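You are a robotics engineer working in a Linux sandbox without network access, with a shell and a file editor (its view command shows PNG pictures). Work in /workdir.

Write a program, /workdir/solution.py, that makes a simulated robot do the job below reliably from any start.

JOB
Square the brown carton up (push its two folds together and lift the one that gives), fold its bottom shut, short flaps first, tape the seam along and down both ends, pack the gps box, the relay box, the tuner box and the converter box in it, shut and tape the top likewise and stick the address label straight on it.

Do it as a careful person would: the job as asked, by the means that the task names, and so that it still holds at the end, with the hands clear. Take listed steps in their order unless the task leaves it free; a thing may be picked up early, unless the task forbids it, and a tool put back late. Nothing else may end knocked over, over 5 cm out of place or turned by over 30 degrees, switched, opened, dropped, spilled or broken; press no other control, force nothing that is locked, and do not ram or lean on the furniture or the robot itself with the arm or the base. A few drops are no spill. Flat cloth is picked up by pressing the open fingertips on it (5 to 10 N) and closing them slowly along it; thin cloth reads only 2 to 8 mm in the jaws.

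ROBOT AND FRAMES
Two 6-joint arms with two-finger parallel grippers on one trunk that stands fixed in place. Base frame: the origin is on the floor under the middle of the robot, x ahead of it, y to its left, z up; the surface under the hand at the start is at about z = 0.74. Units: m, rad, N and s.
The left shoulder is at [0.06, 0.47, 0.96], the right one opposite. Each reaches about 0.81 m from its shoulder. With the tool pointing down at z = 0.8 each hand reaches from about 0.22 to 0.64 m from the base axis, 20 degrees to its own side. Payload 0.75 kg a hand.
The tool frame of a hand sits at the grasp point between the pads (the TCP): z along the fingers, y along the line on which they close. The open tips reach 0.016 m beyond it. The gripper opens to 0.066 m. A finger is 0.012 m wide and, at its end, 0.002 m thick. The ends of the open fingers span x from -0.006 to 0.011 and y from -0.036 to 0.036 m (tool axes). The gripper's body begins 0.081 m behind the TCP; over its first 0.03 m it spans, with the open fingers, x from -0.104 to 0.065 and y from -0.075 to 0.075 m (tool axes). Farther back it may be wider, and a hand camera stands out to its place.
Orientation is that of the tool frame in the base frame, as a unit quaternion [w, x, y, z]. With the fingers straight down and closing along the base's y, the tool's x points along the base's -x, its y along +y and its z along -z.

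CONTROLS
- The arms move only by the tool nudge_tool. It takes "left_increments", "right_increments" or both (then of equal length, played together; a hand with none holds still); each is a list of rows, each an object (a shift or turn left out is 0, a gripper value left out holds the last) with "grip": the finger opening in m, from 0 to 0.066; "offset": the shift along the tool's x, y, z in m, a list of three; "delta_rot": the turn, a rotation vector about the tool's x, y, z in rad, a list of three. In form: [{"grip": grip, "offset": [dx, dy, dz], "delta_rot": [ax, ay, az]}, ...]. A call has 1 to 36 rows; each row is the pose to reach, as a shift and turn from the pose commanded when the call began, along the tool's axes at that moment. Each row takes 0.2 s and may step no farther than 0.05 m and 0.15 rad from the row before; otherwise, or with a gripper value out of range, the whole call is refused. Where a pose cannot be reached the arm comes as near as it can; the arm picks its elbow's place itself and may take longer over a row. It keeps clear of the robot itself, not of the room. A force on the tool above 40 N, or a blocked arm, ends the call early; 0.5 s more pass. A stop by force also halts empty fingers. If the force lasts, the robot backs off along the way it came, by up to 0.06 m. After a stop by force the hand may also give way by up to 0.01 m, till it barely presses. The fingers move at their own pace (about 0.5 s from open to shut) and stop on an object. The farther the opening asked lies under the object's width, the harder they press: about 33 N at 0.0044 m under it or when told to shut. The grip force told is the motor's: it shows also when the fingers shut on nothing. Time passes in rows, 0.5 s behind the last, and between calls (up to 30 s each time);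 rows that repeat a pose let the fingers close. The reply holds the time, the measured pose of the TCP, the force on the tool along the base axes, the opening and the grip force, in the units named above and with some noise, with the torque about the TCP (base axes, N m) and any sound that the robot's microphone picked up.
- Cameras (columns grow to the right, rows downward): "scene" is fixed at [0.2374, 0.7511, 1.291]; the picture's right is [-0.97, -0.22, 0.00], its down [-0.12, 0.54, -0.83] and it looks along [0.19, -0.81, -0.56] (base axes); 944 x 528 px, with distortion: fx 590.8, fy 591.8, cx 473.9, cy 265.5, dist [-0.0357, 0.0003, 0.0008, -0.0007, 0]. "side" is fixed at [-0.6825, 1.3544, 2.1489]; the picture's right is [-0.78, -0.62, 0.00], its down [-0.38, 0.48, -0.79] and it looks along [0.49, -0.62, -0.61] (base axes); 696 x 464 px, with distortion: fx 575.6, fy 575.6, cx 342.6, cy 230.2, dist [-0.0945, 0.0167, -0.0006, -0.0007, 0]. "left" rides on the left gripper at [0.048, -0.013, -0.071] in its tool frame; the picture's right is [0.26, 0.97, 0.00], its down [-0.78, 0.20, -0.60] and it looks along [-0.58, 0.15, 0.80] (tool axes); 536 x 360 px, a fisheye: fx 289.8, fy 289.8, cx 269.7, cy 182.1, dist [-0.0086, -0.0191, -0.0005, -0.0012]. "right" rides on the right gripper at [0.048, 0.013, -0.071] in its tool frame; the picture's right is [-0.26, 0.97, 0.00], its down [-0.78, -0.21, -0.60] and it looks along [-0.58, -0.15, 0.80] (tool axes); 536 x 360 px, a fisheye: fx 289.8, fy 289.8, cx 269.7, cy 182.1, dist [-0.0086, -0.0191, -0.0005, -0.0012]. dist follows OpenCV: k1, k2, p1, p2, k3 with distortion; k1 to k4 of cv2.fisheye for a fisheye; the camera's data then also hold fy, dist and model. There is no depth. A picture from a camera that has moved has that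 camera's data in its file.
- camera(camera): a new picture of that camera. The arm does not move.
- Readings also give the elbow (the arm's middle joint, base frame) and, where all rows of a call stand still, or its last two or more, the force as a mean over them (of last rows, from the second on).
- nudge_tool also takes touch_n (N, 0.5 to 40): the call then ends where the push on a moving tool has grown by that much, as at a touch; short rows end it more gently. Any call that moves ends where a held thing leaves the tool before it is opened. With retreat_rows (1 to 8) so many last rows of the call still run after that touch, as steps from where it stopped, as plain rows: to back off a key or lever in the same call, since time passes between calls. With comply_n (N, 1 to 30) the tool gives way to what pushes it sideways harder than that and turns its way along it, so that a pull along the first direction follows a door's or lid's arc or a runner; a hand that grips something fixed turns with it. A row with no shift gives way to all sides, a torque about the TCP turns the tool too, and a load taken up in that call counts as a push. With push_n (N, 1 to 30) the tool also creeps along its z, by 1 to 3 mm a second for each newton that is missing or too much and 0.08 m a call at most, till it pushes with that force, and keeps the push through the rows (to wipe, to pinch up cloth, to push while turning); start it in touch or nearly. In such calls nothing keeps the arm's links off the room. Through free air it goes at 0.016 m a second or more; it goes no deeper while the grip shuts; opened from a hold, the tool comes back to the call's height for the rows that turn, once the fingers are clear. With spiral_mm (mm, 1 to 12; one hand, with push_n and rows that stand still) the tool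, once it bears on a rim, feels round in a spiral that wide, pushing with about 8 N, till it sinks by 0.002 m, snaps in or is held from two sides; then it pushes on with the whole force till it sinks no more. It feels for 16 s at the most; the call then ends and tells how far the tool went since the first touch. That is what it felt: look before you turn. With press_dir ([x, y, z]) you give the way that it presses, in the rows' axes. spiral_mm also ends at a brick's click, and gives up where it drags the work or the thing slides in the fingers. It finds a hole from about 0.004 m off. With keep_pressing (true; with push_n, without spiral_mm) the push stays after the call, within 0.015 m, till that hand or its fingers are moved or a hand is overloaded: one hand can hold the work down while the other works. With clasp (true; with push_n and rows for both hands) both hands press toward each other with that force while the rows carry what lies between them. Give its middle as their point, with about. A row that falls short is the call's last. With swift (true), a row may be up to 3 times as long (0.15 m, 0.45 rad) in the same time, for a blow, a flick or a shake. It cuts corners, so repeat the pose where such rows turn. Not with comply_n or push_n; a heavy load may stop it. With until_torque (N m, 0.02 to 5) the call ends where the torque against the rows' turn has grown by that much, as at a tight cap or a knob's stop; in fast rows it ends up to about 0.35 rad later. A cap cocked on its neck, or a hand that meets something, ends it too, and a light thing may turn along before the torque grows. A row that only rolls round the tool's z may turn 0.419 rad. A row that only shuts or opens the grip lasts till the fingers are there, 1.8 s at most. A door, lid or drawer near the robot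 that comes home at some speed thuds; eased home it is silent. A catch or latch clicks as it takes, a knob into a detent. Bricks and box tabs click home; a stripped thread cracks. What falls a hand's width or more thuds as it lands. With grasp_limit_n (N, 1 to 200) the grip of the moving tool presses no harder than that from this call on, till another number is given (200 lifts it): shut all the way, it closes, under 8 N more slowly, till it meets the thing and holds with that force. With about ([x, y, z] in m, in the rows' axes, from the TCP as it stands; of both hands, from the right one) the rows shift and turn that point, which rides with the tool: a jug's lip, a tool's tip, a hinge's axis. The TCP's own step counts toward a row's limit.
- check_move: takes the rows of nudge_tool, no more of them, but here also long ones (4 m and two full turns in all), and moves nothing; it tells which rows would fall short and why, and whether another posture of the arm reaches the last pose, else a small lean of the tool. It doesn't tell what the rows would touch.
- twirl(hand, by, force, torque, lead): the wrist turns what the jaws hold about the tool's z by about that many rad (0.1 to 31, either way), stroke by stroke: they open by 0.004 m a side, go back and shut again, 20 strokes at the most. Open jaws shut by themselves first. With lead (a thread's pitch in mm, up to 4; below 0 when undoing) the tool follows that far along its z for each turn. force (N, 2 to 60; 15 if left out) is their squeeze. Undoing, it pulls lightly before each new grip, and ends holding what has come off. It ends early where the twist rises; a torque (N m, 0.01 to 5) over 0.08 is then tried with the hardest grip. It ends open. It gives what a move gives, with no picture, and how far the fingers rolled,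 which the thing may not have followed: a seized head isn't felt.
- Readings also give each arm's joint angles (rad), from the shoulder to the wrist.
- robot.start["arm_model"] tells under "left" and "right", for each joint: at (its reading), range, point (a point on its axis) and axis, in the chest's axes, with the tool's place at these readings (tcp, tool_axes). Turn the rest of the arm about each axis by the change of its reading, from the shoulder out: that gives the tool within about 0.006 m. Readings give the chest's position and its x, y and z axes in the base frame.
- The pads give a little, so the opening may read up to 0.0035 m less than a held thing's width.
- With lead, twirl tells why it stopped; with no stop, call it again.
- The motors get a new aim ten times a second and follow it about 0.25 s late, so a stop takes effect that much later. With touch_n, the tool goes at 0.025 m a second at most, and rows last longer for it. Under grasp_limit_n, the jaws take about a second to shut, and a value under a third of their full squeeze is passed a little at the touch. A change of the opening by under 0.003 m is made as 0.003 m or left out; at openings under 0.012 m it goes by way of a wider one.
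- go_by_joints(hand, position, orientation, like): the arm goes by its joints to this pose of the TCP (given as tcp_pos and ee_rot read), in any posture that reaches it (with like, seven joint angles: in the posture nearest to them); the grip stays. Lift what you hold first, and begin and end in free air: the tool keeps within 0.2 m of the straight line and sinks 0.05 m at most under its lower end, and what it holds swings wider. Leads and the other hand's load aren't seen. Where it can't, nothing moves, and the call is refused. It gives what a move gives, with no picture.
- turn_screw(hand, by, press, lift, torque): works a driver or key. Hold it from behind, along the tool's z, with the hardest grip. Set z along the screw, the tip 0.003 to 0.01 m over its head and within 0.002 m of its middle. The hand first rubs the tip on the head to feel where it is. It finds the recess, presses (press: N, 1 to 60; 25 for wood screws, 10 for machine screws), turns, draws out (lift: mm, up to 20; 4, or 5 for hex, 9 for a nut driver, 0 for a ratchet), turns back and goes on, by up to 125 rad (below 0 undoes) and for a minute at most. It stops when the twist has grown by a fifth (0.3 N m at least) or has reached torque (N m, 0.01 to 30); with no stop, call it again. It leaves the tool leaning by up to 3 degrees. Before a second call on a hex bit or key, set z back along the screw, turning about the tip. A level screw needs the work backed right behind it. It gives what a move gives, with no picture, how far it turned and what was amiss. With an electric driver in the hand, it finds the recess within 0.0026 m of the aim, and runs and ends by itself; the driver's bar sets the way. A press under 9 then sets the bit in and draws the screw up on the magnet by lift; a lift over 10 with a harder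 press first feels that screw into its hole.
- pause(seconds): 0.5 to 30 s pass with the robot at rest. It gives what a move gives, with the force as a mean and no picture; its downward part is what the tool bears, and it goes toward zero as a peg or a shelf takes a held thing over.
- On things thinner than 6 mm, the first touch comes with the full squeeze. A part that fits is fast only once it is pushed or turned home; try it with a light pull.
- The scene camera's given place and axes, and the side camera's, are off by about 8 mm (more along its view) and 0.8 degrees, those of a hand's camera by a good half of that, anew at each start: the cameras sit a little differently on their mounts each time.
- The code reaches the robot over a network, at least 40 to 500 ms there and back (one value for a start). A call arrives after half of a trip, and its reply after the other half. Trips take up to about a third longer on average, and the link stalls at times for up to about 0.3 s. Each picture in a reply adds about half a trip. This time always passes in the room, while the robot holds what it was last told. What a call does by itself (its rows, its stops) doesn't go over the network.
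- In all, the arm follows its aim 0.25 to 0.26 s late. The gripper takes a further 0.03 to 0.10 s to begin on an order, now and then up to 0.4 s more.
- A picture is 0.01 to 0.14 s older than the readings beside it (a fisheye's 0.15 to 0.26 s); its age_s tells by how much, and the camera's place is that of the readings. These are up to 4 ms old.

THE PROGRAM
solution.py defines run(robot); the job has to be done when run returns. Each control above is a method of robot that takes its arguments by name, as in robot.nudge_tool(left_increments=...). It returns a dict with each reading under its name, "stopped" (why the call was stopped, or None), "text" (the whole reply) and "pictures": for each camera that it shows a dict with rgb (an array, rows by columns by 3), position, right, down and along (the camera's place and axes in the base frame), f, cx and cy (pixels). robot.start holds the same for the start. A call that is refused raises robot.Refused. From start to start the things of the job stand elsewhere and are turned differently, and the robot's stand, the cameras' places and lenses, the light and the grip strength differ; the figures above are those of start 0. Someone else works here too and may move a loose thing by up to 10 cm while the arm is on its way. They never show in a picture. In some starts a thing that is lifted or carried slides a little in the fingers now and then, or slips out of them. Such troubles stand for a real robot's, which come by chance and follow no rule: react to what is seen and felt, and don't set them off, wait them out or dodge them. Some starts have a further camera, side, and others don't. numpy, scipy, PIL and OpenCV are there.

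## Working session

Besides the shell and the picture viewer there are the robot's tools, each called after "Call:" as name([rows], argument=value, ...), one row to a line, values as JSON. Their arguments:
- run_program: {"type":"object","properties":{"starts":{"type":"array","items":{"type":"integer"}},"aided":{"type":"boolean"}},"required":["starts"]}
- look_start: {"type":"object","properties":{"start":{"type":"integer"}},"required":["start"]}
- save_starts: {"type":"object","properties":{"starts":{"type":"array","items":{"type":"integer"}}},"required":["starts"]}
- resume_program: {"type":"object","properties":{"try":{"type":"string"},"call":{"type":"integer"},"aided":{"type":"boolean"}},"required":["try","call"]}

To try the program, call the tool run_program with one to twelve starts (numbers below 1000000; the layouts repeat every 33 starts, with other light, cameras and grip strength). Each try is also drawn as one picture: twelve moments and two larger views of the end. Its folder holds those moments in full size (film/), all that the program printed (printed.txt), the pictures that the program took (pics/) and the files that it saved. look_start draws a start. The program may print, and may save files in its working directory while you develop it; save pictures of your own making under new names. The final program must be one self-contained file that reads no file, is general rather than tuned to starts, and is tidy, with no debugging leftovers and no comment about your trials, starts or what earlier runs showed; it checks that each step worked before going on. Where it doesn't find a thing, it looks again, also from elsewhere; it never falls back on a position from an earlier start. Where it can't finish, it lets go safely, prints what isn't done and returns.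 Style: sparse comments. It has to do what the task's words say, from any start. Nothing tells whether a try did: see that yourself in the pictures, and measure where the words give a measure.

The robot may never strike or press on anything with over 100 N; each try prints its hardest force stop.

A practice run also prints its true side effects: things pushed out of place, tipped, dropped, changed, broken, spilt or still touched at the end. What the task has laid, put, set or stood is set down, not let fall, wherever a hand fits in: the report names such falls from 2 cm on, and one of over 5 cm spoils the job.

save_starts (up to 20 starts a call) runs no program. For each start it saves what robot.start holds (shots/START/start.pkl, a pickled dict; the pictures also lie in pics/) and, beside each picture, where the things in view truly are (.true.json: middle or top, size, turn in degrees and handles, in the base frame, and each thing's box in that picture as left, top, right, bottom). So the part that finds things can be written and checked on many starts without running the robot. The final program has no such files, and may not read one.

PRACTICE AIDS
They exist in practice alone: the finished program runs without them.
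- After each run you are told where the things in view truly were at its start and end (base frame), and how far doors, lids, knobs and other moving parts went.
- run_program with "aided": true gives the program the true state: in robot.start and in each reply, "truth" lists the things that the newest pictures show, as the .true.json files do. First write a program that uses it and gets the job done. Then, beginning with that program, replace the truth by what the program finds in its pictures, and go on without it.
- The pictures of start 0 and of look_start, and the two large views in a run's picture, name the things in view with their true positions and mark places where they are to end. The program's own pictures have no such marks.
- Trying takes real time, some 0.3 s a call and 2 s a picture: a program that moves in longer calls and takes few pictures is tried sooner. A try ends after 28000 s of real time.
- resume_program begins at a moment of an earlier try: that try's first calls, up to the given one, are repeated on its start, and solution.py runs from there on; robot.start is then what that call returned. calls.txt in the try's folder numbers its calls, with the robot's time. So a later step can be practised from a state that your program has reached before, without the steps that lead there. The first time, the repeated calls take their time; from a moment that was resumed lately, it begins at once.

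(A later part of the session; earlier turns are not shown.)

```bash
cd /workdir && sed -n 420,640p job.py
```

```text
        return max(force, 4)

    def place():
        return apply(inv(lid()) @ right.at @ inv(b.held), (0, 0, 0))

    def say(t): gs(b, t + ' (%d,%d)' % tuple(place()[1:] * 1000), rim)  #D
    sight(b, shut, roller(-0.1, 0.05, 90), roller(-0.1, 0.125, 175)); say('hover')
    b.move(right=[roller(-0.15, 0.04, 150), roller(-0.14, -0.04, 144)])
    b.settle("right"); say('at')
    force = stick(-0.1245, -0.04, 144)
    b.move(speed=0.03, right=roller(-0.1245, -0.025, 144, force, 1)); say('up')
    b.move(speed=0.03, right=roller(-0.1245, -0.008, 144, force, 1)); say('up')
    b.move(speed=0.03, right=roller(-0.12, 0.012 - place()[2], 130, 3, 1)); say('edge')
    sight(b, shut, [roller(-0.11, 0.028, 110), roller(-0.104, 0.024, 90)]); say('over')
    b.move(speed=0.04, right=roller(-0.104, 0.0145, 85, 0, -6)); say('land')
    b.move(speed=0.05, right=roller(-0.05, 0.0145, 82, 0, -7)); say('quarter')
    sight(b, shut, [roller(-0.005, 0.0145, 80, 0, -7), roller(-0.005, 0.0145, 80, 0, -10)]); say('along')

    # The roller holds the flaps while the left hand makes way and steadies the carton from the side.
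    b.move(speed=0.05, left=[astride(lid(), 0.004), astride(lid(), 0.025)])
    b.move(left=[shifted(astride(lid(), 0.03).pose, lid()[:3, 1] * 0.02), aside(0.056, 0.07, 0.025)])
    b.move(speed=0.06, left=aside(0.056, 0.06, 0.003, 18))
    b.move(speed=0.05, right=[roller(0, 0.0145, 78, 0, -7), roller(0.098, 0.0145, 72, 0, -6)]); say('end')
    b.move(speed=0.04, right=[roller(0.112, 0.0145, 68, 0, -3), roller(0.13, 0.025, 50), roller(0.14, 0.015, 25), roller(0.136, -0.003, 16)]); say('round')
    z, width, force = -0.003, right.width, stick(0.1245, -0.003, 16)
    for _ in range(7):
        depth = 0.004 + 13 * max(right.width - width, 0) - place()[2]
        if depth > 0.04:
            break
        z -= min(0.012, 0.044 - depth)
        dip = np.interp(rim + z, (0.06, 0.1, 0.14), (27, 16, 12))
        b.move(speed=0.02, right=roller(0.1245, z, dip, -force, -1)); say('down %d' % (depth * 1000))
    b.move(speed=0.04, right=[roller(0.13, z, dip), roller(0.14, -0.03, 50)])
    b.move(speed=0.1, right=[roller(0.16, -0.02, 55), roller(0.16, 0.07, 55)]); say('cut')
    b.move(right=[roller(0.05, 0.08, 70), roller(-0.14, 0.07, 90)], left=[aside(0.056, 0.06, 0.003), aside(0.07, 0.11, 0.08)])


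def close(b, rim, gaping, end):
    tucked, shut, done = ("%s %s" % (state, end) for state in ("tucked", "shut", "taped"))
    inspect(b, {gaping: carry(b, BENCH, rim)})
    advance(b, gaping, tucked, lambda attempt: fold_shorts(b, rim))
    inspect(b, {shut: fold_longs(b, rim)}, ["right"])
    fetch_gun(b)
    tape(b, rim, shut)
    return_gun(b)
    if inspect(b, {done: b.carton, tucked: b.carton}) != done:
        raise Failed("the tape does not hold")


# ----------------------------------------------------------------- packing

# How far ahead of its middle a box is held; its place along the carton, its tilt going in, and what it comes to lie on.
PLACES = {"gps box": (0.016, -0.004, 0, 0.004), "relay box": (0.025, 0.056, 16, 0.008), "tuner box": (0.035, -0.058, -16, 0.008),
          "converter box": (0.016, -0.004, 0, 0.036)}


def pack(b, name):
    left, (_, width, height), (ahead, place, tilt, floor) = b.left, BOXES[name].size, PLACES[name]
    R = pointing(0, 64)
    hold = tips_at(vec(ahead, 0, height - 0.008), R)

    def grasp(F):
        return F @ pose(R=Rz(180 * (F[:3, 0] @ (F[:3, 3] - SHOULDER["left"]) < 0))) @ hold

    def stance(F):
        b.swing(left=grasp(F) @ pose((0, 0, -0.11)))
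        b.settle("left")
    S = grasp(approach(b, name, b.boxes[name], ["left"], stance, 90))
    b.move(speed=0.1, left=[shifted(S, UP * 0.03), S])
    b.move(hold=5, left=Way(S, width - 0.006)); show(b, name + ' w %.1f' % (left.width * 1000), ['left'])
    b.move(left=[shifted(S, UP * 0.03), shifted(S, UP * 0.2)])

    def inside(z, back=0.0):
        return b.carton @ pose((0.045 - ahead - back, place, z), Rx(tilt)) @ pose((0, 0, -height / 2)) @ hold

    low = floor + height / 2 + (0.014 if tilt else 0.002)
    b.swing(left=inside(0.215, 0.02))
    b.settle("left")
    look(b, "left")  #D
    b.move(speed=0.1, left=[inside(0.13), inside(low + 0.025)])
    b.move(speed=0.05, left=inside(low)); show(b, 'low w %.1f' % (left.width * 1000), ['left'])
    if norm(left.lag) > 0.004:
        b.move(left=left.at)
    b.move(hold=3, left=Way(left.goal, width + 0.008))
    b.move(speed=0.12, left=[inside(0.13), inside(0.22, 0.02)])
    inspect(b, {"open carton": b.carton})
    box_show(name)  #D


def room_for_packing(discs):
    places = [pose((0.375, y, TABLE), Rz(-5)) for y in np.arange(0.03, -0.06, -0.005)]
    return next((F for F in places if clearance(discs, F, (-0.08, -0.11), (0.08, 0.11)) > 0.02), places[-1])


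# --------------------------------------------------------------- labelling

ASIDE = 0.034


def by_corner(L, pitch, up=0.0):
    """The right hand, from the side, at the label's free end."""
    R = Rx(pitch) @ pointing(-85, 0, -90)
    return L @ pose(vec(-0.047, 0.018, up) - R @ vec(0.0025, 0, TIP), R)


def take_label(b):
    def stance(L):
        b.swing(right=Way(shifted(by_corner(L, 30, 0.1), L[:3, 1] * 0.05), 0.03))
        b.move(right=shifted(by_corner(L, 30), L[:3, 1] * 0.04))
        b.settle("right")
    L = approach(b, "label", b.label, ["right"], stance)
    b.move(speed=0.05, right=by_corner(L, 30))
    b.move(hold=5, squeeze=200, right=Way(by_corner(L, 30), 0))
    b.move(speed=0.06, right=[by_corner(L, 30, 0.04), by_corner(L, 30, 0.12)]); label_show('taken')
    look(b, "right")  #D


def thumb(B, hand, x, y, z, grip=0, force=0):
    s = SIDE[hand]
    return corner_at(B, (x, -s * y, z), pointing(90 * s, 36), 0, grip, -UP * force)


def stick_label(b):
    inspect(b, {"taped top": b.carton}, ["left"], 0.2)
    B = shifted(b.carton, UP * TOP)
    L = B @ pose((ASIDE, 0, 0.0035), Rz(90))
    b.swing(right=by_corner(L, 24, 0.11))
    b.settle("right"); label_show('above', B)
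    look(b, *HANDS)  #D
    b.swing(left=thumb(B, "left", 0.04, 0.1, 0.1))
    b.move(speed=0.06, right=by_corner(L, 24, 0.035))
    b.move(speed=0.03, right=by_corner(L, 24, 0.004)); label_show('down', B)
    b.move(left=thumb(B, "left", 0.04, 0.02, 0.03))
    b.move(speed=0.05, left=thumb(B, "left", 0.04, 0.02, 0.004, force=8))
    b.move(hold=3, right=Way(shifted(b.right.goal, UP * 0.003), 0.008))
    b.move(speed=0.04, right=shifted(b.right.goal, -B[:3, 0] * 0.05)); label_show('out', B)
    b.move(right=shifted(b.right.goal, -B[:3, 0] * 0.03 - B[:3, 1] * 0.06 + UP * 0.08),
           left=[thumb(B, "left", 0.04, 0.02, 0.004), thumb(B, "left", 0.04, 0.03, 0.03)])


def smooth_label(b):
    """Both hands stroke outward at once, so that the carton stays put."""
    B = shifted(b.carton, UP * TOP)

    def thumbs(*place):
        return {h: thumb(B, h, ASIDE, *place) for h in HANDS}
    b.swing(**thumbs(0.05, 0.08))
    for grip in (0.05, 0.016):
        b.move(**thumbs(0.017, 0.02, grip))
        b.move(speed=0.04, **together([thumbs(0.017, 0.004, grip, 6), thumbs(0.05, 0.004, grip, 6),
                                       thumbs(0.05, 0.004, grip), thumbs(0.05, 0.02, grip)])); label_show('wiped', B); show(b, 'wiped')
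    b.move(**thumbs(0.06, 0.08))


# ----------------------------------------------------------------- the job

BENCH = pose((0.385, -0.065, TABLE), Rz(45))


def prepare(b):
    """Calibrates the arms and finds everything in the same pictures."""
    views = survey(b)
    print('inliers', calibrate([b.left, b.right], views))
    found = {}
    for name, place, reach, turn in (("flat carton", (0.43, 0), 0.18, 45), ("tape gun", (0.66, -0.4), 0.2, 50),
                                     ("label", (0.4, -0.5), 0.17, 45), ("tray", (0.47, 0.33), 0.18, 90),
                                     *((name, (0.47, 0.33), 0.22, 90) for name in BOXES)):
        hope = {name: pose((*place, LOOKS[name].z))}
        found[name] = find(views, hope, reach, turn)[1]
        if found[name] is None:
            found[name] = seek(b, hope, "left" if place[1] > 0 else "right", turn=turn)[1]

    # The calibration leaves the height least certain, and the things on the table tell it.
    drop = UP * np.mean([F[2, 3] - LOOKS[name].z for name, F in found.items() if name != "tray"])
    print('drop', drop[2] * 1000)  #D
    for arm in b.arm.values():
        arm.shift = arm.shift - drop
    found = {name: shifted(F, -drop) for name, F in found.items()}
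    b.carton, b.gun, b.label = found["flat carton"], found["tape gun"], found["label"]
    b.boxes = {name: found[name] for name in BOXES}
    edge = [(0.09 * x, 0.125 * y, 0) for x, y in product(np.linspace(-1, 1, 9), repeat=2)]
    gun = apply(b.gun, [(-0.102, 0.06, 0), (-0.19, 0.033, 0), (-0.24, 0.033, 0), (-0.28, 0.033, 0), (-0.02, 0.02, 0)])
    b.discs = np.vstack([apply(found["tray"], edge) * vec(1, 1, 0) + UP * 0.013,
                         np.column_stack([gun[:, :2], (0.052, 0.02, 0.02, 0.02, 0.03)])])
    show(b, 'prepared')  #D


def make_square(b):
    advance(b, "flat carton", "tube", lambda attempt: square(b, attempt), 6)


def make_bottom(b):
    advance(b, "tube", "upturned carton", lambda attempt: stand_up(b, pose((0.39, -0.04, TABLE), Rz(18)), 0.239))
    close(b, BOTTOM, "upturned carton", "bottom")


def turn_over(b):
    advance(b, "taped bottom", "lying carton", lambda attempt: lay_down(b))
    advance(b, "lying carton", "open carton", lambda attempt: stand_up(b, room_for_packing(b.discs), 0.168))


def fill(b):
    for name in BOXES:
        rise(b, middle("open carton", b.carton), "right", back=0.32)
        pack(b, name)


def make_top(b):
    close(b, TOP, "open carton", "top")


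def address(b):
    take_label(b)
    stick_label(b)
    smooth_label(b)
    inspect(b, {"taped top": b.carton})


STEPS = (prepare, make_square, make_bottom, turn_over, fill, make_top, address)
```

```bash
cd /workdir && cat see.py cal.py fit.py model.py
```

```text
# ------------------------------------------------------------------ vision

FINGER = np.array([(x, y, z) for z, xs, ys in ((0.018, (-0.007, 0.012), (-0.001, 0.004)),
                                               (-0.045, (-0.024, 0.019), (0.001, 0.026)),
                                               (-0.067, (-0.03, 0.02), (0.001, 0.05))) for x in xs for y in ys])


class View:
    """A picture of a hand's fisheye camera, placed by the calibrated arm in the frame `base`."""
    base = np.eye(4)

    def __init__(self, arm, picture):
        self.arm, self.read, self.width, self.rgb = arm, arm.read, arm.width, np.asarray(picture["rgb"])
        self.f, self.c = vec(picture["f"], picture["fy"]), vec(picture["cx"], picture["cy"])
        self.bend = [*picture["dist"][::-1], 1]
        if arm.mount is None:
            axes = Rotation.from_matrix(np.column_stack([picture[k] for k in ("right", "down", "along")]))
            arm.mount = inv(forward(arm.hand, arm.read)) @ pose(picture["position"], axes.as_matrix())
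        self.free = self.unblocked()

    @property
    def frame(self):
        return inv(self.base) @ self.arm.true_pose(self.read) @ self.arm.mount

    def pixels(self, local):
        r = np.hypot(local[..., 0], local[..., 1]) + 1e-9
        angle = np.minimum(np.arctan2(r, local[..., 2]), 1.3)
        return local[..., :2] * (angle * np.polyval(np.array(self.bend, r.dtype), angle ** 2) / r)[..., None] * self.f + self.c

    def project(self, points):
        return self.pixels(apply(inv(self.frame), points))

    def rays(self, pixels):
        """Directions in the camera's axes."""
        u = (pixels - self.c) / self.f
        r = angle = norm(u, axis=-1) + 1e-9
        for _ in range(6):
            angle = r / np.polyval(self.bend, angle ** 2)
        return np.concatenate([u * (np.sin(angle) / r)[..., None], np.cos(angle)[..., None]], -1)

    def unblocked(self):
        """Where neither the fingers nor the lens's rim are in the way."""
        mask = np.zeros(self.rgb.shape[:2], np.uint8)
        cv2.circle(mask, self.c.astype(int).tolist(), 282, 1, -1)
        for s in (1, -1):
            corners = apply(inv(self.arm.mount), (FINGER + vec(0, self.width / 2, 0)) * vec(1, s, 1))
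            for part in (corners[:8], corners[4:]):
                cloud = np.linspace(part[:, None], part[None], 6).reshape(-1, 3)
                cv2.fillConvexPoly(mask, cv2.convexHull(self.pixels(cloud).astype(np.int32)), 0)
        return cv2.erode(mask, np.ones((7, 7)), borderValue=0)


# ------------------------------------------------------------- calibration

# Joint angles, the same for both arms, from which the table is seen in many attitudes.
SURVEY = [(0.69, 0.47, 1.0, 0.1, 1.83, 0.53), (0.8, 0.11, 1.45, 0.37, 1.32, 0.76), (0.95, -0.17, 2.25, -0.67, 0.9, 0.41),
          (0.8, 0.23, 1.28, -0.11, 1.43, 1.76), (0.57, 0.38, 1.15, 0.69, 1.23, 2.26), (-0.16, -0.17, 2.24, 1.14, 1.23, 0.73),
          (0.62, 0.22, 1.86, 1.36, 0.6, 1.23), (1.14, 0.04, 2.24, 1.62, -0.77, 1.04), (0.13, -0.15, 1.95, 0.02, 1.47, 0.13),
          (0.49, 0.15, 1.49, 0.08, 1.65, 0.49)]
# The spread of an arm's joint offsets, of its foot's shift and of its camera's shift and turn.
SPREAD = np.repeat([0.02, 0.05, 0.001, 0.005, 0.01], 3)


def features(view):
    grey = cv2.cvtColor(view.rgb, cv2.COLOR_RGB2GRAY)
    grey = np.clip(grey * (190 / np.percentile(grey, 90)), 0, 255).astype(np.uint8)
    points, looks = cv2.SIFT_create(1500, contrastThreshold=0.012).detectAndCompute(grey, view.free)
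    if len(points) < 2:
        return np.zeros((2, 3)), np.zeros((2, 128), np.float32)
    return view.rays(vec(*(p.pt for p in points))), np.sqrt(looks / looks.sum(1, keepdims=True))


def matches(views):
    """Rays that meet the same point: the two views' numbers, and the ray in each."""
    found, pairs = [features(v) for v in views], []
    for i, j in combinations(range(len(views)), 2):
        alike = found[i][1] @ found[j][1].T
        rows, best = np.arange(len(alike)), alike.argmax(1)
        first, mutual = alike[rows, best], alike.argmax(0)[best] == rows
        alike[rows, best] = 0
        keep = mutual & (1 - first < 0.7 * (1 - alike.max(1)))
        u, v, A, B = found[i][0][keep], found[j][0][best[keep]], views[i].frame, views[j].frame
        keep = np.abs(np.cross(u @ A[:3, :3].T, v @ B[:3, :3].T) @ unit(A[:3, 3] - B[:3, 3])) < 0.15
        u, v = u[keep], v[keep]
        if len(u) >= 12:
            keep = cv2.findEssentialMat(u[:, :2] / u[:, 2:], v[:, :2] / v[:, 2:], np.eye(3), cv2.RANSAC, 0.999, 0.005)[1]
            keep = np.flatnonzero(keep)
            if len(keep) >= 12:
                pairs += [(i, j, u[k], v[k]) for k in keep[::1 + len(keep) // 80]]
    return [np.array(column) for column in zip(*pairs)]


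def calibrate(arms, views):
    """Sets each arm's offsets so that matched rays meet. Returns how many then do."""
    pairs = matches(views)
    if not pairs:
        return 0
    I, J, U, V = pairs
    mounts = [arm.mount for arm in arms]

    def misses(x):
        for arm, mount, p in zip(arms, mounts, x.reshape(2, -1) * SPREAD):
            arm.offsets, arm.shift, arm.mount = p[:6], p[6:9], mount @ pose(p[9:12], rot(p[12:]))
        T = np.array([view.frame for view in views])
        u, v = np.einsum("nij,nj->ni", T[I, :3, :3], U), np.einsum("nij,nj->ni", T[J, :3, :3], V)
        base = T[I, :3, 3] - T[J, :3, 3]
        nu, nv = np.cross(u, base), np.cross(v, base)
        return views[0].f[0] * (nu * v).sum(1) / np.sqrt((nu * nu + nv * nv).sum(1) + 1e-12)
    x = np.zeros(2 * len(SPREAD))
    for scale in (16, 12, 8, 5, 3, 2, 1, 0.7, 0.7, 0.7):
        miss = misses(x)
        slope = np.column_stack([(misses(x + d) - miss) / 1e-3 for d in 1e-3 * np.eye(len(x))])
        weighted = slope.T * 0.2 / (scale ** 2 + miss ** 2)
        x -= np.linalg.solve(weighted @ slope + np.eye(len(x)), weighted @ miss + x)
    return int((np.abs(misses(x)) < 1).sum())


def look(b, *hands):
    """Pictures taken at rest."""
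    b.take(b.robot.pause(seconds=0.5))
    return [View(b.arm[h], b.robot.camera(camera=h)["pictures"][h]) for h in hands]


def survey(b):
    views = []
    for q in SURVEY:
        b.swing(flips=dict.fromkeys(HANDS, np.sign(q[4])),
               **{h: b.arm[h].true_pose(vec(*q)) for h in HANDS})
        views += look(b, *HANDS)
    return views


# ----------------------------------------------------------- fitting shapes

# Brightness and two colour ratios; card differs from wood mostly in red against green.
MIX = np.float32([[0.3, 3.5, 0], [0.6, -3.5, 1], [0.1, 0, -1]])
# Where each colour lies in log(red / green) and log(green / blue), and how widely.
HUES = {"red": (1.05, 0.13, 0.25, 0.2), "orange": (0.5, 0.85, 0.17, 0.22), "green": (-0.8, 0.55, 0.3, 0.2),
        "blue": (-0.6, -0.55, 0.3, 0.2), "white": (0.03, 0.05, 0.1, 0.12), "brown": (0.24, 0.38, 0.15, 0.15),
        "black": (0, 0, 0.3, 0.3)}
LIGHT = {"white": (0.65, 9), "black": (0, 0.35)}

# edges: pairs of points; faces: parallelograms that hide what is behind them; spots: points for each colour.
Shape = namedtuple("Shape", "edges faces spots", defaults=((), {}))
Fit = namedtuple("Fit", "pose form score support")


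def blurred(image, sigma):
    return cv2.GaussianBlur(image, (0, 0), sigma)


def levelled(view):
    rgb = view.rgb.astype(np.float32)
    return rgb / np.percentile(rgb[view.free > 0].max(1), 90)


def paint(view, name):
    """Per pixel, how near that colour it is."""
    rgb, hue, (dim, bright) = blurred(levelled(view), 0.7), np.float32(HUES[name]), LIGHT.get(name, (0.12, 9))
    apart, light = (((-np.diff(np.log(rgb + 0.03)) - hue[:2]) / hue[2:]) ** 2).sum(2), rgb.max(2)
    return np.exp(-0.15 * apart ** 2) * (light > dim) * (light < bright) * view.free


def lines(view):
    """Per pixel, how clearly an edge or a crease runs there, as a vector at twice its angle."""
    mixed = np.log(blurred(levelled(view), 1.1) + 0.06) @ MIX
    x, y, xx, xy, yy = (cv2.Sobel(mixed, -1, *order, scale=1 / (8 if sum(order) == 1 else 3.2))
                        for order in ((1, 0), (0, 1), (2, 0), (1, 1), (0, 2)))
    line = np.dstack([(y * y - x * x + yy * yy - xx * xx).sum(2), -2 * (x * y + xy * (xx + yy)).sum(2)])
    energy = (x * x + y * y + xx * xx + 2 * xy * xy + yy * yy).sum(2)
    line = blurred(line, 0.8) / (blurred(energy, 2.5) + 2 * np.median(energy[view.free > 0]))[..., None]
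    return (line - blurred(line, 7)) * view.free[..., None]


def unhidden(points, faces, eye):
    if not len(faces):
        return np.ones(len(points), bool)
    corner, u, v = faces[:, 0], faces[:, 1] - faces[:, 0], faces[:, 3] - faces[:, 0]
    axes = np.linalg.inv(np.stack([u, v, unit(np.cross(u, v))], 2))
    p, e = np.einsum("fij,nfj->nfi", axes, points[:, None] - corner), np.einsum("fij,fj->fi", axes, eye - corner)
    hit = p + (e - p) * (p[..., 2:] / (p[..., 2:] - e[:, 2:] + 1e-12))
    return ~((p[..., 2] * np.sign(e[:, 2]) < -0.002) & (np.abs(hit[..., :2] - 0.5) < 0.5).all(2)).any(1)


def points_of(shape):
    return np.vstack([shape.edges.reshape(-1, 3), *shape.spots.values()])


def sample(image, pixels):
    return cv2.remap(np.asarray(image, np.float32), np.ascontiguousarray(pixels, np.float32), None, cv2.INTER_LINEAR)


class Match:
    """Rates small changes of a shape's pose and form by how well the pictures bear them out."""

    def __init__(self, clues, build, F, form, blur):
        self.F, self.form, shape = F, np.array(form, float), build(*form)
        points, ends = points_of(shape), 2 * len(shape.edges)
        self.middle = points.mean(0)
        self.points = np.float32(points - self.middle)
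        modes = [points_of(build(*(self.form + d))) - points for d in 1e-4 * np.eye(len(form))]
        self.modes = np.float32(modes).reshape(len(form), *points.shape) * 1e4
        self.lever = np.sqrt([1, 1, 1, *((np.cross(np.eye(3)[:, None], self.points) ** 2).sum(2).mean(1)),
                              *(self.modes ** 2).sum(2).max(1)])
        kinds = np.repeat(np.arange(len(shape.spots) + 1), [ends, *map(len, shape.spots.values())])
        self.views, self.kinds = [], len(shape.spots) + 1
        for view, maps in clues:
            camera = inv(view.frame) @ F
            seen = unhidden(points, np.array(shape.faces), inv(camera)[:3, 3])
            seen[:ends] = np.repeat(seen[:ends].reshape(-1, 2).all(1), 2)
            maps = [blurred(image, blur) for image in maps]
            maps[0] *= max(1, blur / 2)
            self.views.append((view, np.float32(camera @ pose(self.middle)), seen, kinds[seen], maps))

    def changed(self, x):
        return self.F @ pose(self.middle + x[:3], rot(x[3:6])) @ pose(-self.middle), self.form + x[6:]

    def rate(self, X):
        """For the edges and each colour, and each row of changes: the score, and how much of it is in view."""
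        (score, most), X = np.zeros((2, self.kinds, len(X))), np.float32(X)
        turns = np.float32(Rotation.from_rotvec(X[:, 3:6]).as_matrix()).transpose(0, 2, 1)
        for view, camera, seen, kinds, maps in self.views:
            points = (self.points[seen] + np.tensordot(X[:, 6:], self.modes[:, seen], 1)) @ turns + X[:, None, :3]
            pixels = view.pixels(points @ camera[:3, :3].T + camera[:3, 3])
            for kind in set(kinds):
                at = pixels[:, kinds == kind]
                if kind:
                    weight, found = 10, sample(maps[kind], at)
                else:
                    at, (u, v) = (at[:, 1::2] + at[:, ::2]) / 2, (at[:, 1::2] - at[:, ::2]).transpose(2, 0, 1)
                    weight, line = np.hypot(u, v) + 1e-6, sample(maps[0], at)
                    found = (line[..., 0] * (u * u - v * v) + line[..., 1] * 2 * u * v) / weight ** 2
                score[kind] += (weight * found).sum(1)
                most[kind] += (weight * sample(view.free, at)).sum(1)
        return score, most

    def merit(self, X):
        score, most = self.rate(X)
        return score.sum(0) - 0.05 * most[0] - 0.5 * most[1:].sum(0)


def fit(views, build, F, reach, form=()):
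    """Seeks the shape build(*form) within `reach` (shift, turn in rad, form) of F, from coarse to fine."""
    random, reach, shape = np.random.default_rng(0), np.array(reach, float), build(*form)
    views = sorted(views, key=lambda view: -sample(view.free, view.project(apply(F, points_of(shape)))[None]).sum())[:8]
    clues = [(view, [lines(view), *(paint(view, name) for name in shape.spots)]) for view in views]
    match = Match(clues, build, F, form, 7)
    cells = (reach * match.lever / 0.01)[[0, 1, 5]].clip(1)
    X = random.uniform(-1, 1, (50 + 4 * int(cells.prod()), len(reach))) * reach
    X[:, [2, 3, 4, *range(6, len(reach))]] *= 0.3
    X = X[np.argsort(-np.concatenate([match.merit(X[k:k + 1000]) for k in range(0, len(X), 1000)]))][:400]
    X = X[(norm((X[:, None] - X) * match.lever, axis=2) + np.tri(len(X))).min(0) > 0.012]
    centre = np.zeros(len(reach))
    for blur, step, keep in ((4, 0.006, 32), (2, 0.003, 10), (1, 0.002, 4), (1, 0.0015, 1), (0.3, 0.0008, 1)):
        X = X[:keep]
        if keep == 1:
            (F, form), centre, X = match.changed(X[0]), centre - X[0], 0 * X
        match = Match(clues, build, F, form, blur)
        for shrink in (1, 1, 0.7, 0.5, 0.3):
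            moves = random.normal(size=(len(X), 30 + 150 // len(X), len(reach))) * np.minimum(step / match.lever, reach / 2)
            moves[:, 0] = 0
            tried = X[:, None] + shrink * moves * random.uniform(size=moves.shape)
            rating = match.merit(np.vstack(tried)).reshape(len(X), -1) - 3 * (((tried - centre) / (reach + 1e-9)) ** 2).sum(2)
            X = tried[np.arange(len(X)), rating.argmax(1)][np.argsort(-rating.max(1))]
    score, most = match.rate(X)
    return Fit(*match.changed(X[0]), match.merit(X)[0] - 0.1 * most[0, 0], score[:, 0] / (most[:, 0] + 10))


# ------------------------------------------------------------------ shapes

TABLE, TOP, BOTTOM = 0.74, 0.1025, 0.1765
WALL, FLAP, CARD = 0.1015, 0.077, 0.0035


def panel(corner, u, v):
    return np.array([corner, corner + u, corner + u + v, corner + v], float)


def level(x, y, z):
    return panel(vec(-x, -y, z), vec(2 * x, 0, 0), vec(0, 2 * y, 0))


def outline(corners, pieces=11, sides=slice(None)):
    runs = np.linspace(corners, np.roll(corners, -1, 0), pieces + 1)[:, sides]
    return np.stack([runs[:-1], runs[1:]], 2).reshape(-1, 2, 3)


def dots(face, us, vs):
    return vec(*(face[0] + (face[1] - face[0]) * u + (face[3] - face[0]) * v for u, v in product(us, vs)))


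def ring(centre, radius, count):
    return centre + vec(*(Rz(a)[:, 0] for a in np.arange(count) * 360 / count)) * radius


def block(x, y, low, high):
    top = level(x, y, high)
    return [top, *(panel(a, c - a, UP * (low - high)) for a, c in zip(top, np.roll(top, -1, 0)))]


def card(faces, edges):
    return Shape(np.vstack(edges), faces, {"brown": np.vstack([dots(face, (0.1, 0.9), (0.15, 0.85)) for face in faces])})


def flat_carton():
    """Its upper layer, a short wall and a long one with their flaps."""
    walls, flaps = [], []
    for left, right, half, z, drop in ((0.11, -0.04, 0.047, 0.007, 0.005), (-0.04, -0.26, 0.0505, 0.0122, 0)):
        along = vec(0, right - left, drop)
        walls.append(panel(vec(-half, left, z), along, vec(2 * half, 0, 0)))
        flaps += [panel(vec(s * half, left - CARD, z), along + vec(0, 2 * CARD, 0), vec(s * 0.075, 0, 0)) for s in (1, -1)]
    return card(walls + flaps, [*map(outline, walls), *(outline(flap, sides=[1, 2, 3]) for flap in flaps)])


def carton(rim, shear, shorts=0, longs=0):
    """Standing, with the upper flaps at these angles. If the rim is high, it stands on its other flaps."""
    corners = level(0.0775, 0.1122, 0)
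    corners[:, 1] += shear * corners[:, 0]
    walls, flaps, foot = [], [], rim - 0.101
    for k, (a, c) in enumerate(zip(corners, np.roll(corners, -1, 0))):
        along, (angle, low) = unit(c - a), ((shorts, CARD), (longs, 0))[k % 2]
        inset, width = a + along * (CARD + 0.001), c - a - along * 2 * (CARD + 0.001)
        walls.append(panel(a + UP * (foot + low), c - a, UP * (WALL - 2 * low)))
        if longs < 80 or not low:
            flaps.append(panel(inset + UP * (rim - low), width, FLAP * (UP * cos(angle) + np.cross(UP, along) * sin(angle))))
        if foot > 0.01:
            flaps.append(panel(inset + UP * (foot + low), width, -UP * foot))
    return card(walls + flaps, [*(outline(wall, sides=[0, 1, 2]) for wall in walls), *(outline(flap, sides=[1, 2, 3]) for flap in flaps)])


def lying(rim, shear):
    return moved(carton(rim, -shear), pose((0, 0, 0.077), Ry(-90)))


def strip(rim, aside):
    """The tape: along the seam, and down each end."""
    top = level(0.024, 0.112, rim + 0.002) + vec(aside, 0, 0)
    return [top, *(panel(top[k], top[k + 1] - top[k], -UP * 0.045) for k in (0, 2))]


def taped(rim, shear, aside):
    shape, tape = carton(rim, shear, 90, 90), strip(rim, aside)
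    return Shape(np.vstack([shape.edges, *(outline(part, sides=[1, 3]) for part in tape)]), shape.faces,
                 {**shape.spots, "orange": dots(tape[0], (0.15, 0.85), np.linspace(0.05, 0.95, 8))})


Box = namedtuple("Box", "colour size")
BOXES = {"gps box": Box("blue", (0.056, 0.052, 0.032)), "relay box": Box("green", (0.078, 0.052, 0.026)),
         "tuner box": Box("orange", (0.098, 0.036, 0.024)), "converter box": Box("red", (0.07, 0.046, 0.036))}


def box_shape(name):
    """A white label runs over the top between two coloured bands; on the gps box it runs crosswise."""
    colour, (length, width, height) = BOXES[name]
    faces = block(length / 2, width / 2, 0, height)
    top = np.roll(faces[0], name == "gps box", 0)
    label = dots(top, (0, 1), (0.2, 0.8))[[0, 2, 3, 1]]
    return Shape(np.vstack([outline(top, 6), outline(label, 6, [0, 2]), *(outline(face, 3, [1, 2]) for face in faces[1:])]), faces,
                 {colour: dots(top, np.linspace(0.1, 0.9, 12), (0.1, 0.9))})


# The gun's frame: its origin is the roller, its x runs from the handle forward and its z is the roll's axis.
HUB = vec(-0.1045, 0.0595, 0)
GRASP = pose((-0.192, 0.033, -0.005), pointing(0, 90, 180))


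def gun_shape():
    hub, handle = HUB + UP * 0.025, np.array(block(0.0615, 0.0106, -0.0135, 0.0135)) + vec(-0.23, 0.033, 0)
    edges = [outline(ring(hub, radius, 48), 1) for radius in (0.0368, 0.0528)] + [outline(handle[0], 10)]
    return Shape(np.vstack(edges), handle, {"red": np.vstack([ring(hub, 0.028, 12), dots(handle[0], np.linspace(0.1, 0.9, 8), (0.2, 0.8))]),
                                            "orange": ring(hub, 0.046, 16)})


def band_shape():
    """The gun as it is seen from ahead: the tape on its roll and its roller."""
    bands = [ring(HUB, 0.0528, 24), ring(0 * HUB, 0.0125, 6)]
    faces = [panel(a - UP * 0.03, c - a, UP * 0.06) for band in bands for a, c in zip(band, np.roll(band, -1, 0))]
    return Shape(np.vstack([outline(band + UP * z, 1) for band in bands for z in (-0.0245, 0.0245)]), faces,
                 {"orange": np.vstack([band + UP * z for band in bands for z in (-0.02, 0.02)])})


def moved(shape, T):
    return Shape(apply(T, shape.edges), apply(T, shape.faces), {name: apply(T, spots) for name, spots in shape.spots.items()})


def label_shape():
    face = level(0.057, 0.038, 0)
    return Shape(outline(face), (), {"white": outline(face * 0.92, 4)[:, 0]})


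def tray_shape():
    rim = level(0.1, 0.135, 0.008)
    return Shape(outline(rim), (), {"black": outline(rim * vec(0.94, 0.95, 1), 5)[:, 0]})


# A thing's shape, its height, the share of its edges that must be seen, its usual form and how far that may differ.
Look = namedtuple("Look", "build z need form give", defaults=((), ()))
LOOKS = {"flat carton": Look(flat_carton, TABLE, 0.22),
         "tube": Look(partial(lying, BOTTOM), TABLE, 0.22, (0,), (0.25,)),
         "upturned carton": Look(partial(carton, BOTTOM), TABLE, 0.2, (0,), (0.15,)),
         "tucked bottom": Look(partial(carton, BOTTOM), TABLE, 0.25, (0, 94), (0.15, 12)),
         "shut bottom": Look(partial(carton, BOTTOM, shorts=90, longs=90), TABLE, 0.3, (0,), (0.15,)),
         "taped bottom": Look(partial(taped, BOTTOM), TABLE, 0.28, (0, 0), (0.1, 0.02)),
         "lying carton": Look(partial(lying, TOP), TABLE, 0.22, (0,), (0.1,)),
         "open carton": Look(partial(carton, TOP), TABLE, 0.2, (0,), (0.1,)),
         "tucked top": Look(partial(carton, TOP), TABLE, 0.25, (0, 94), (0.1, 12)),
         "shut top": Look(partial(carton, TOP, shorts=90, longs=90), TABLE, 0.3, (0,), (0.1,)),
         "taped top": Look(partial(taped, TOP), TABLE, 0.28, (0, 0), (0.1, 0.02)),
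         "tape gun": Look(gun_shape, TABLE + 0.029, 0.5),
         "label": Look(label_shape, TABLE + 0.075, 0.5),
         "tray": Look(tray_shape, TABLE, 0.4),
         **{name: Look(partial(box_shape, name), TABLE + 0.004, 0.4) for name in BOXES}}


def middle(name, F):
    points = points_of(LOOKS[name].build(*LOOKS[name].form))
    return apply(F, (points.min(0) + points.max(0)) / 2)


def find(views, hopes, reach=0.13, turn=35):
    """hopes: where each of some things, or states of a thing, would be. Gives the name and pose of the one that is seen."""
    fits = {}
    for name, near in hopes.items():
        build, z, need, form, give = LOOKS[name]
        found = fit(views, build, pose((*near[:2, 3], z), near[:3, :3]),
                    (reach, reach, min(0.001 * len(views) ** 2, 0.008), 0, 0, np.radians(turn), *give), form)
        if found.support[0] > need and found.support[1:].min() > 0.3:
            fits[name] = found
    name = max(fits, key=lambda name: fits[name].score, default=None)
    return name, name and fits[name].pose


def find_held(views, held):
    """Corrects the tool's pose in the frame of the gun, which sits askew in the grip; the views are in the tool's frame."""
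    facing = pose(R=np.roll(np.eye(3), -1, 0))
    found = fit(views, lambda: moved(band_shape(), inv(facing)), inv(held) @ facing,
                (0.03, 0.012, 0.012, 0, 0.25 * (len(views) > 1), 0.15))
    if found.support.min() < 0.35:
        return held
    D = held @ found.pose @ inv(facing)
    return inv(pose(D[:3, 3] * UP, D[:3, :3])) @ held
```

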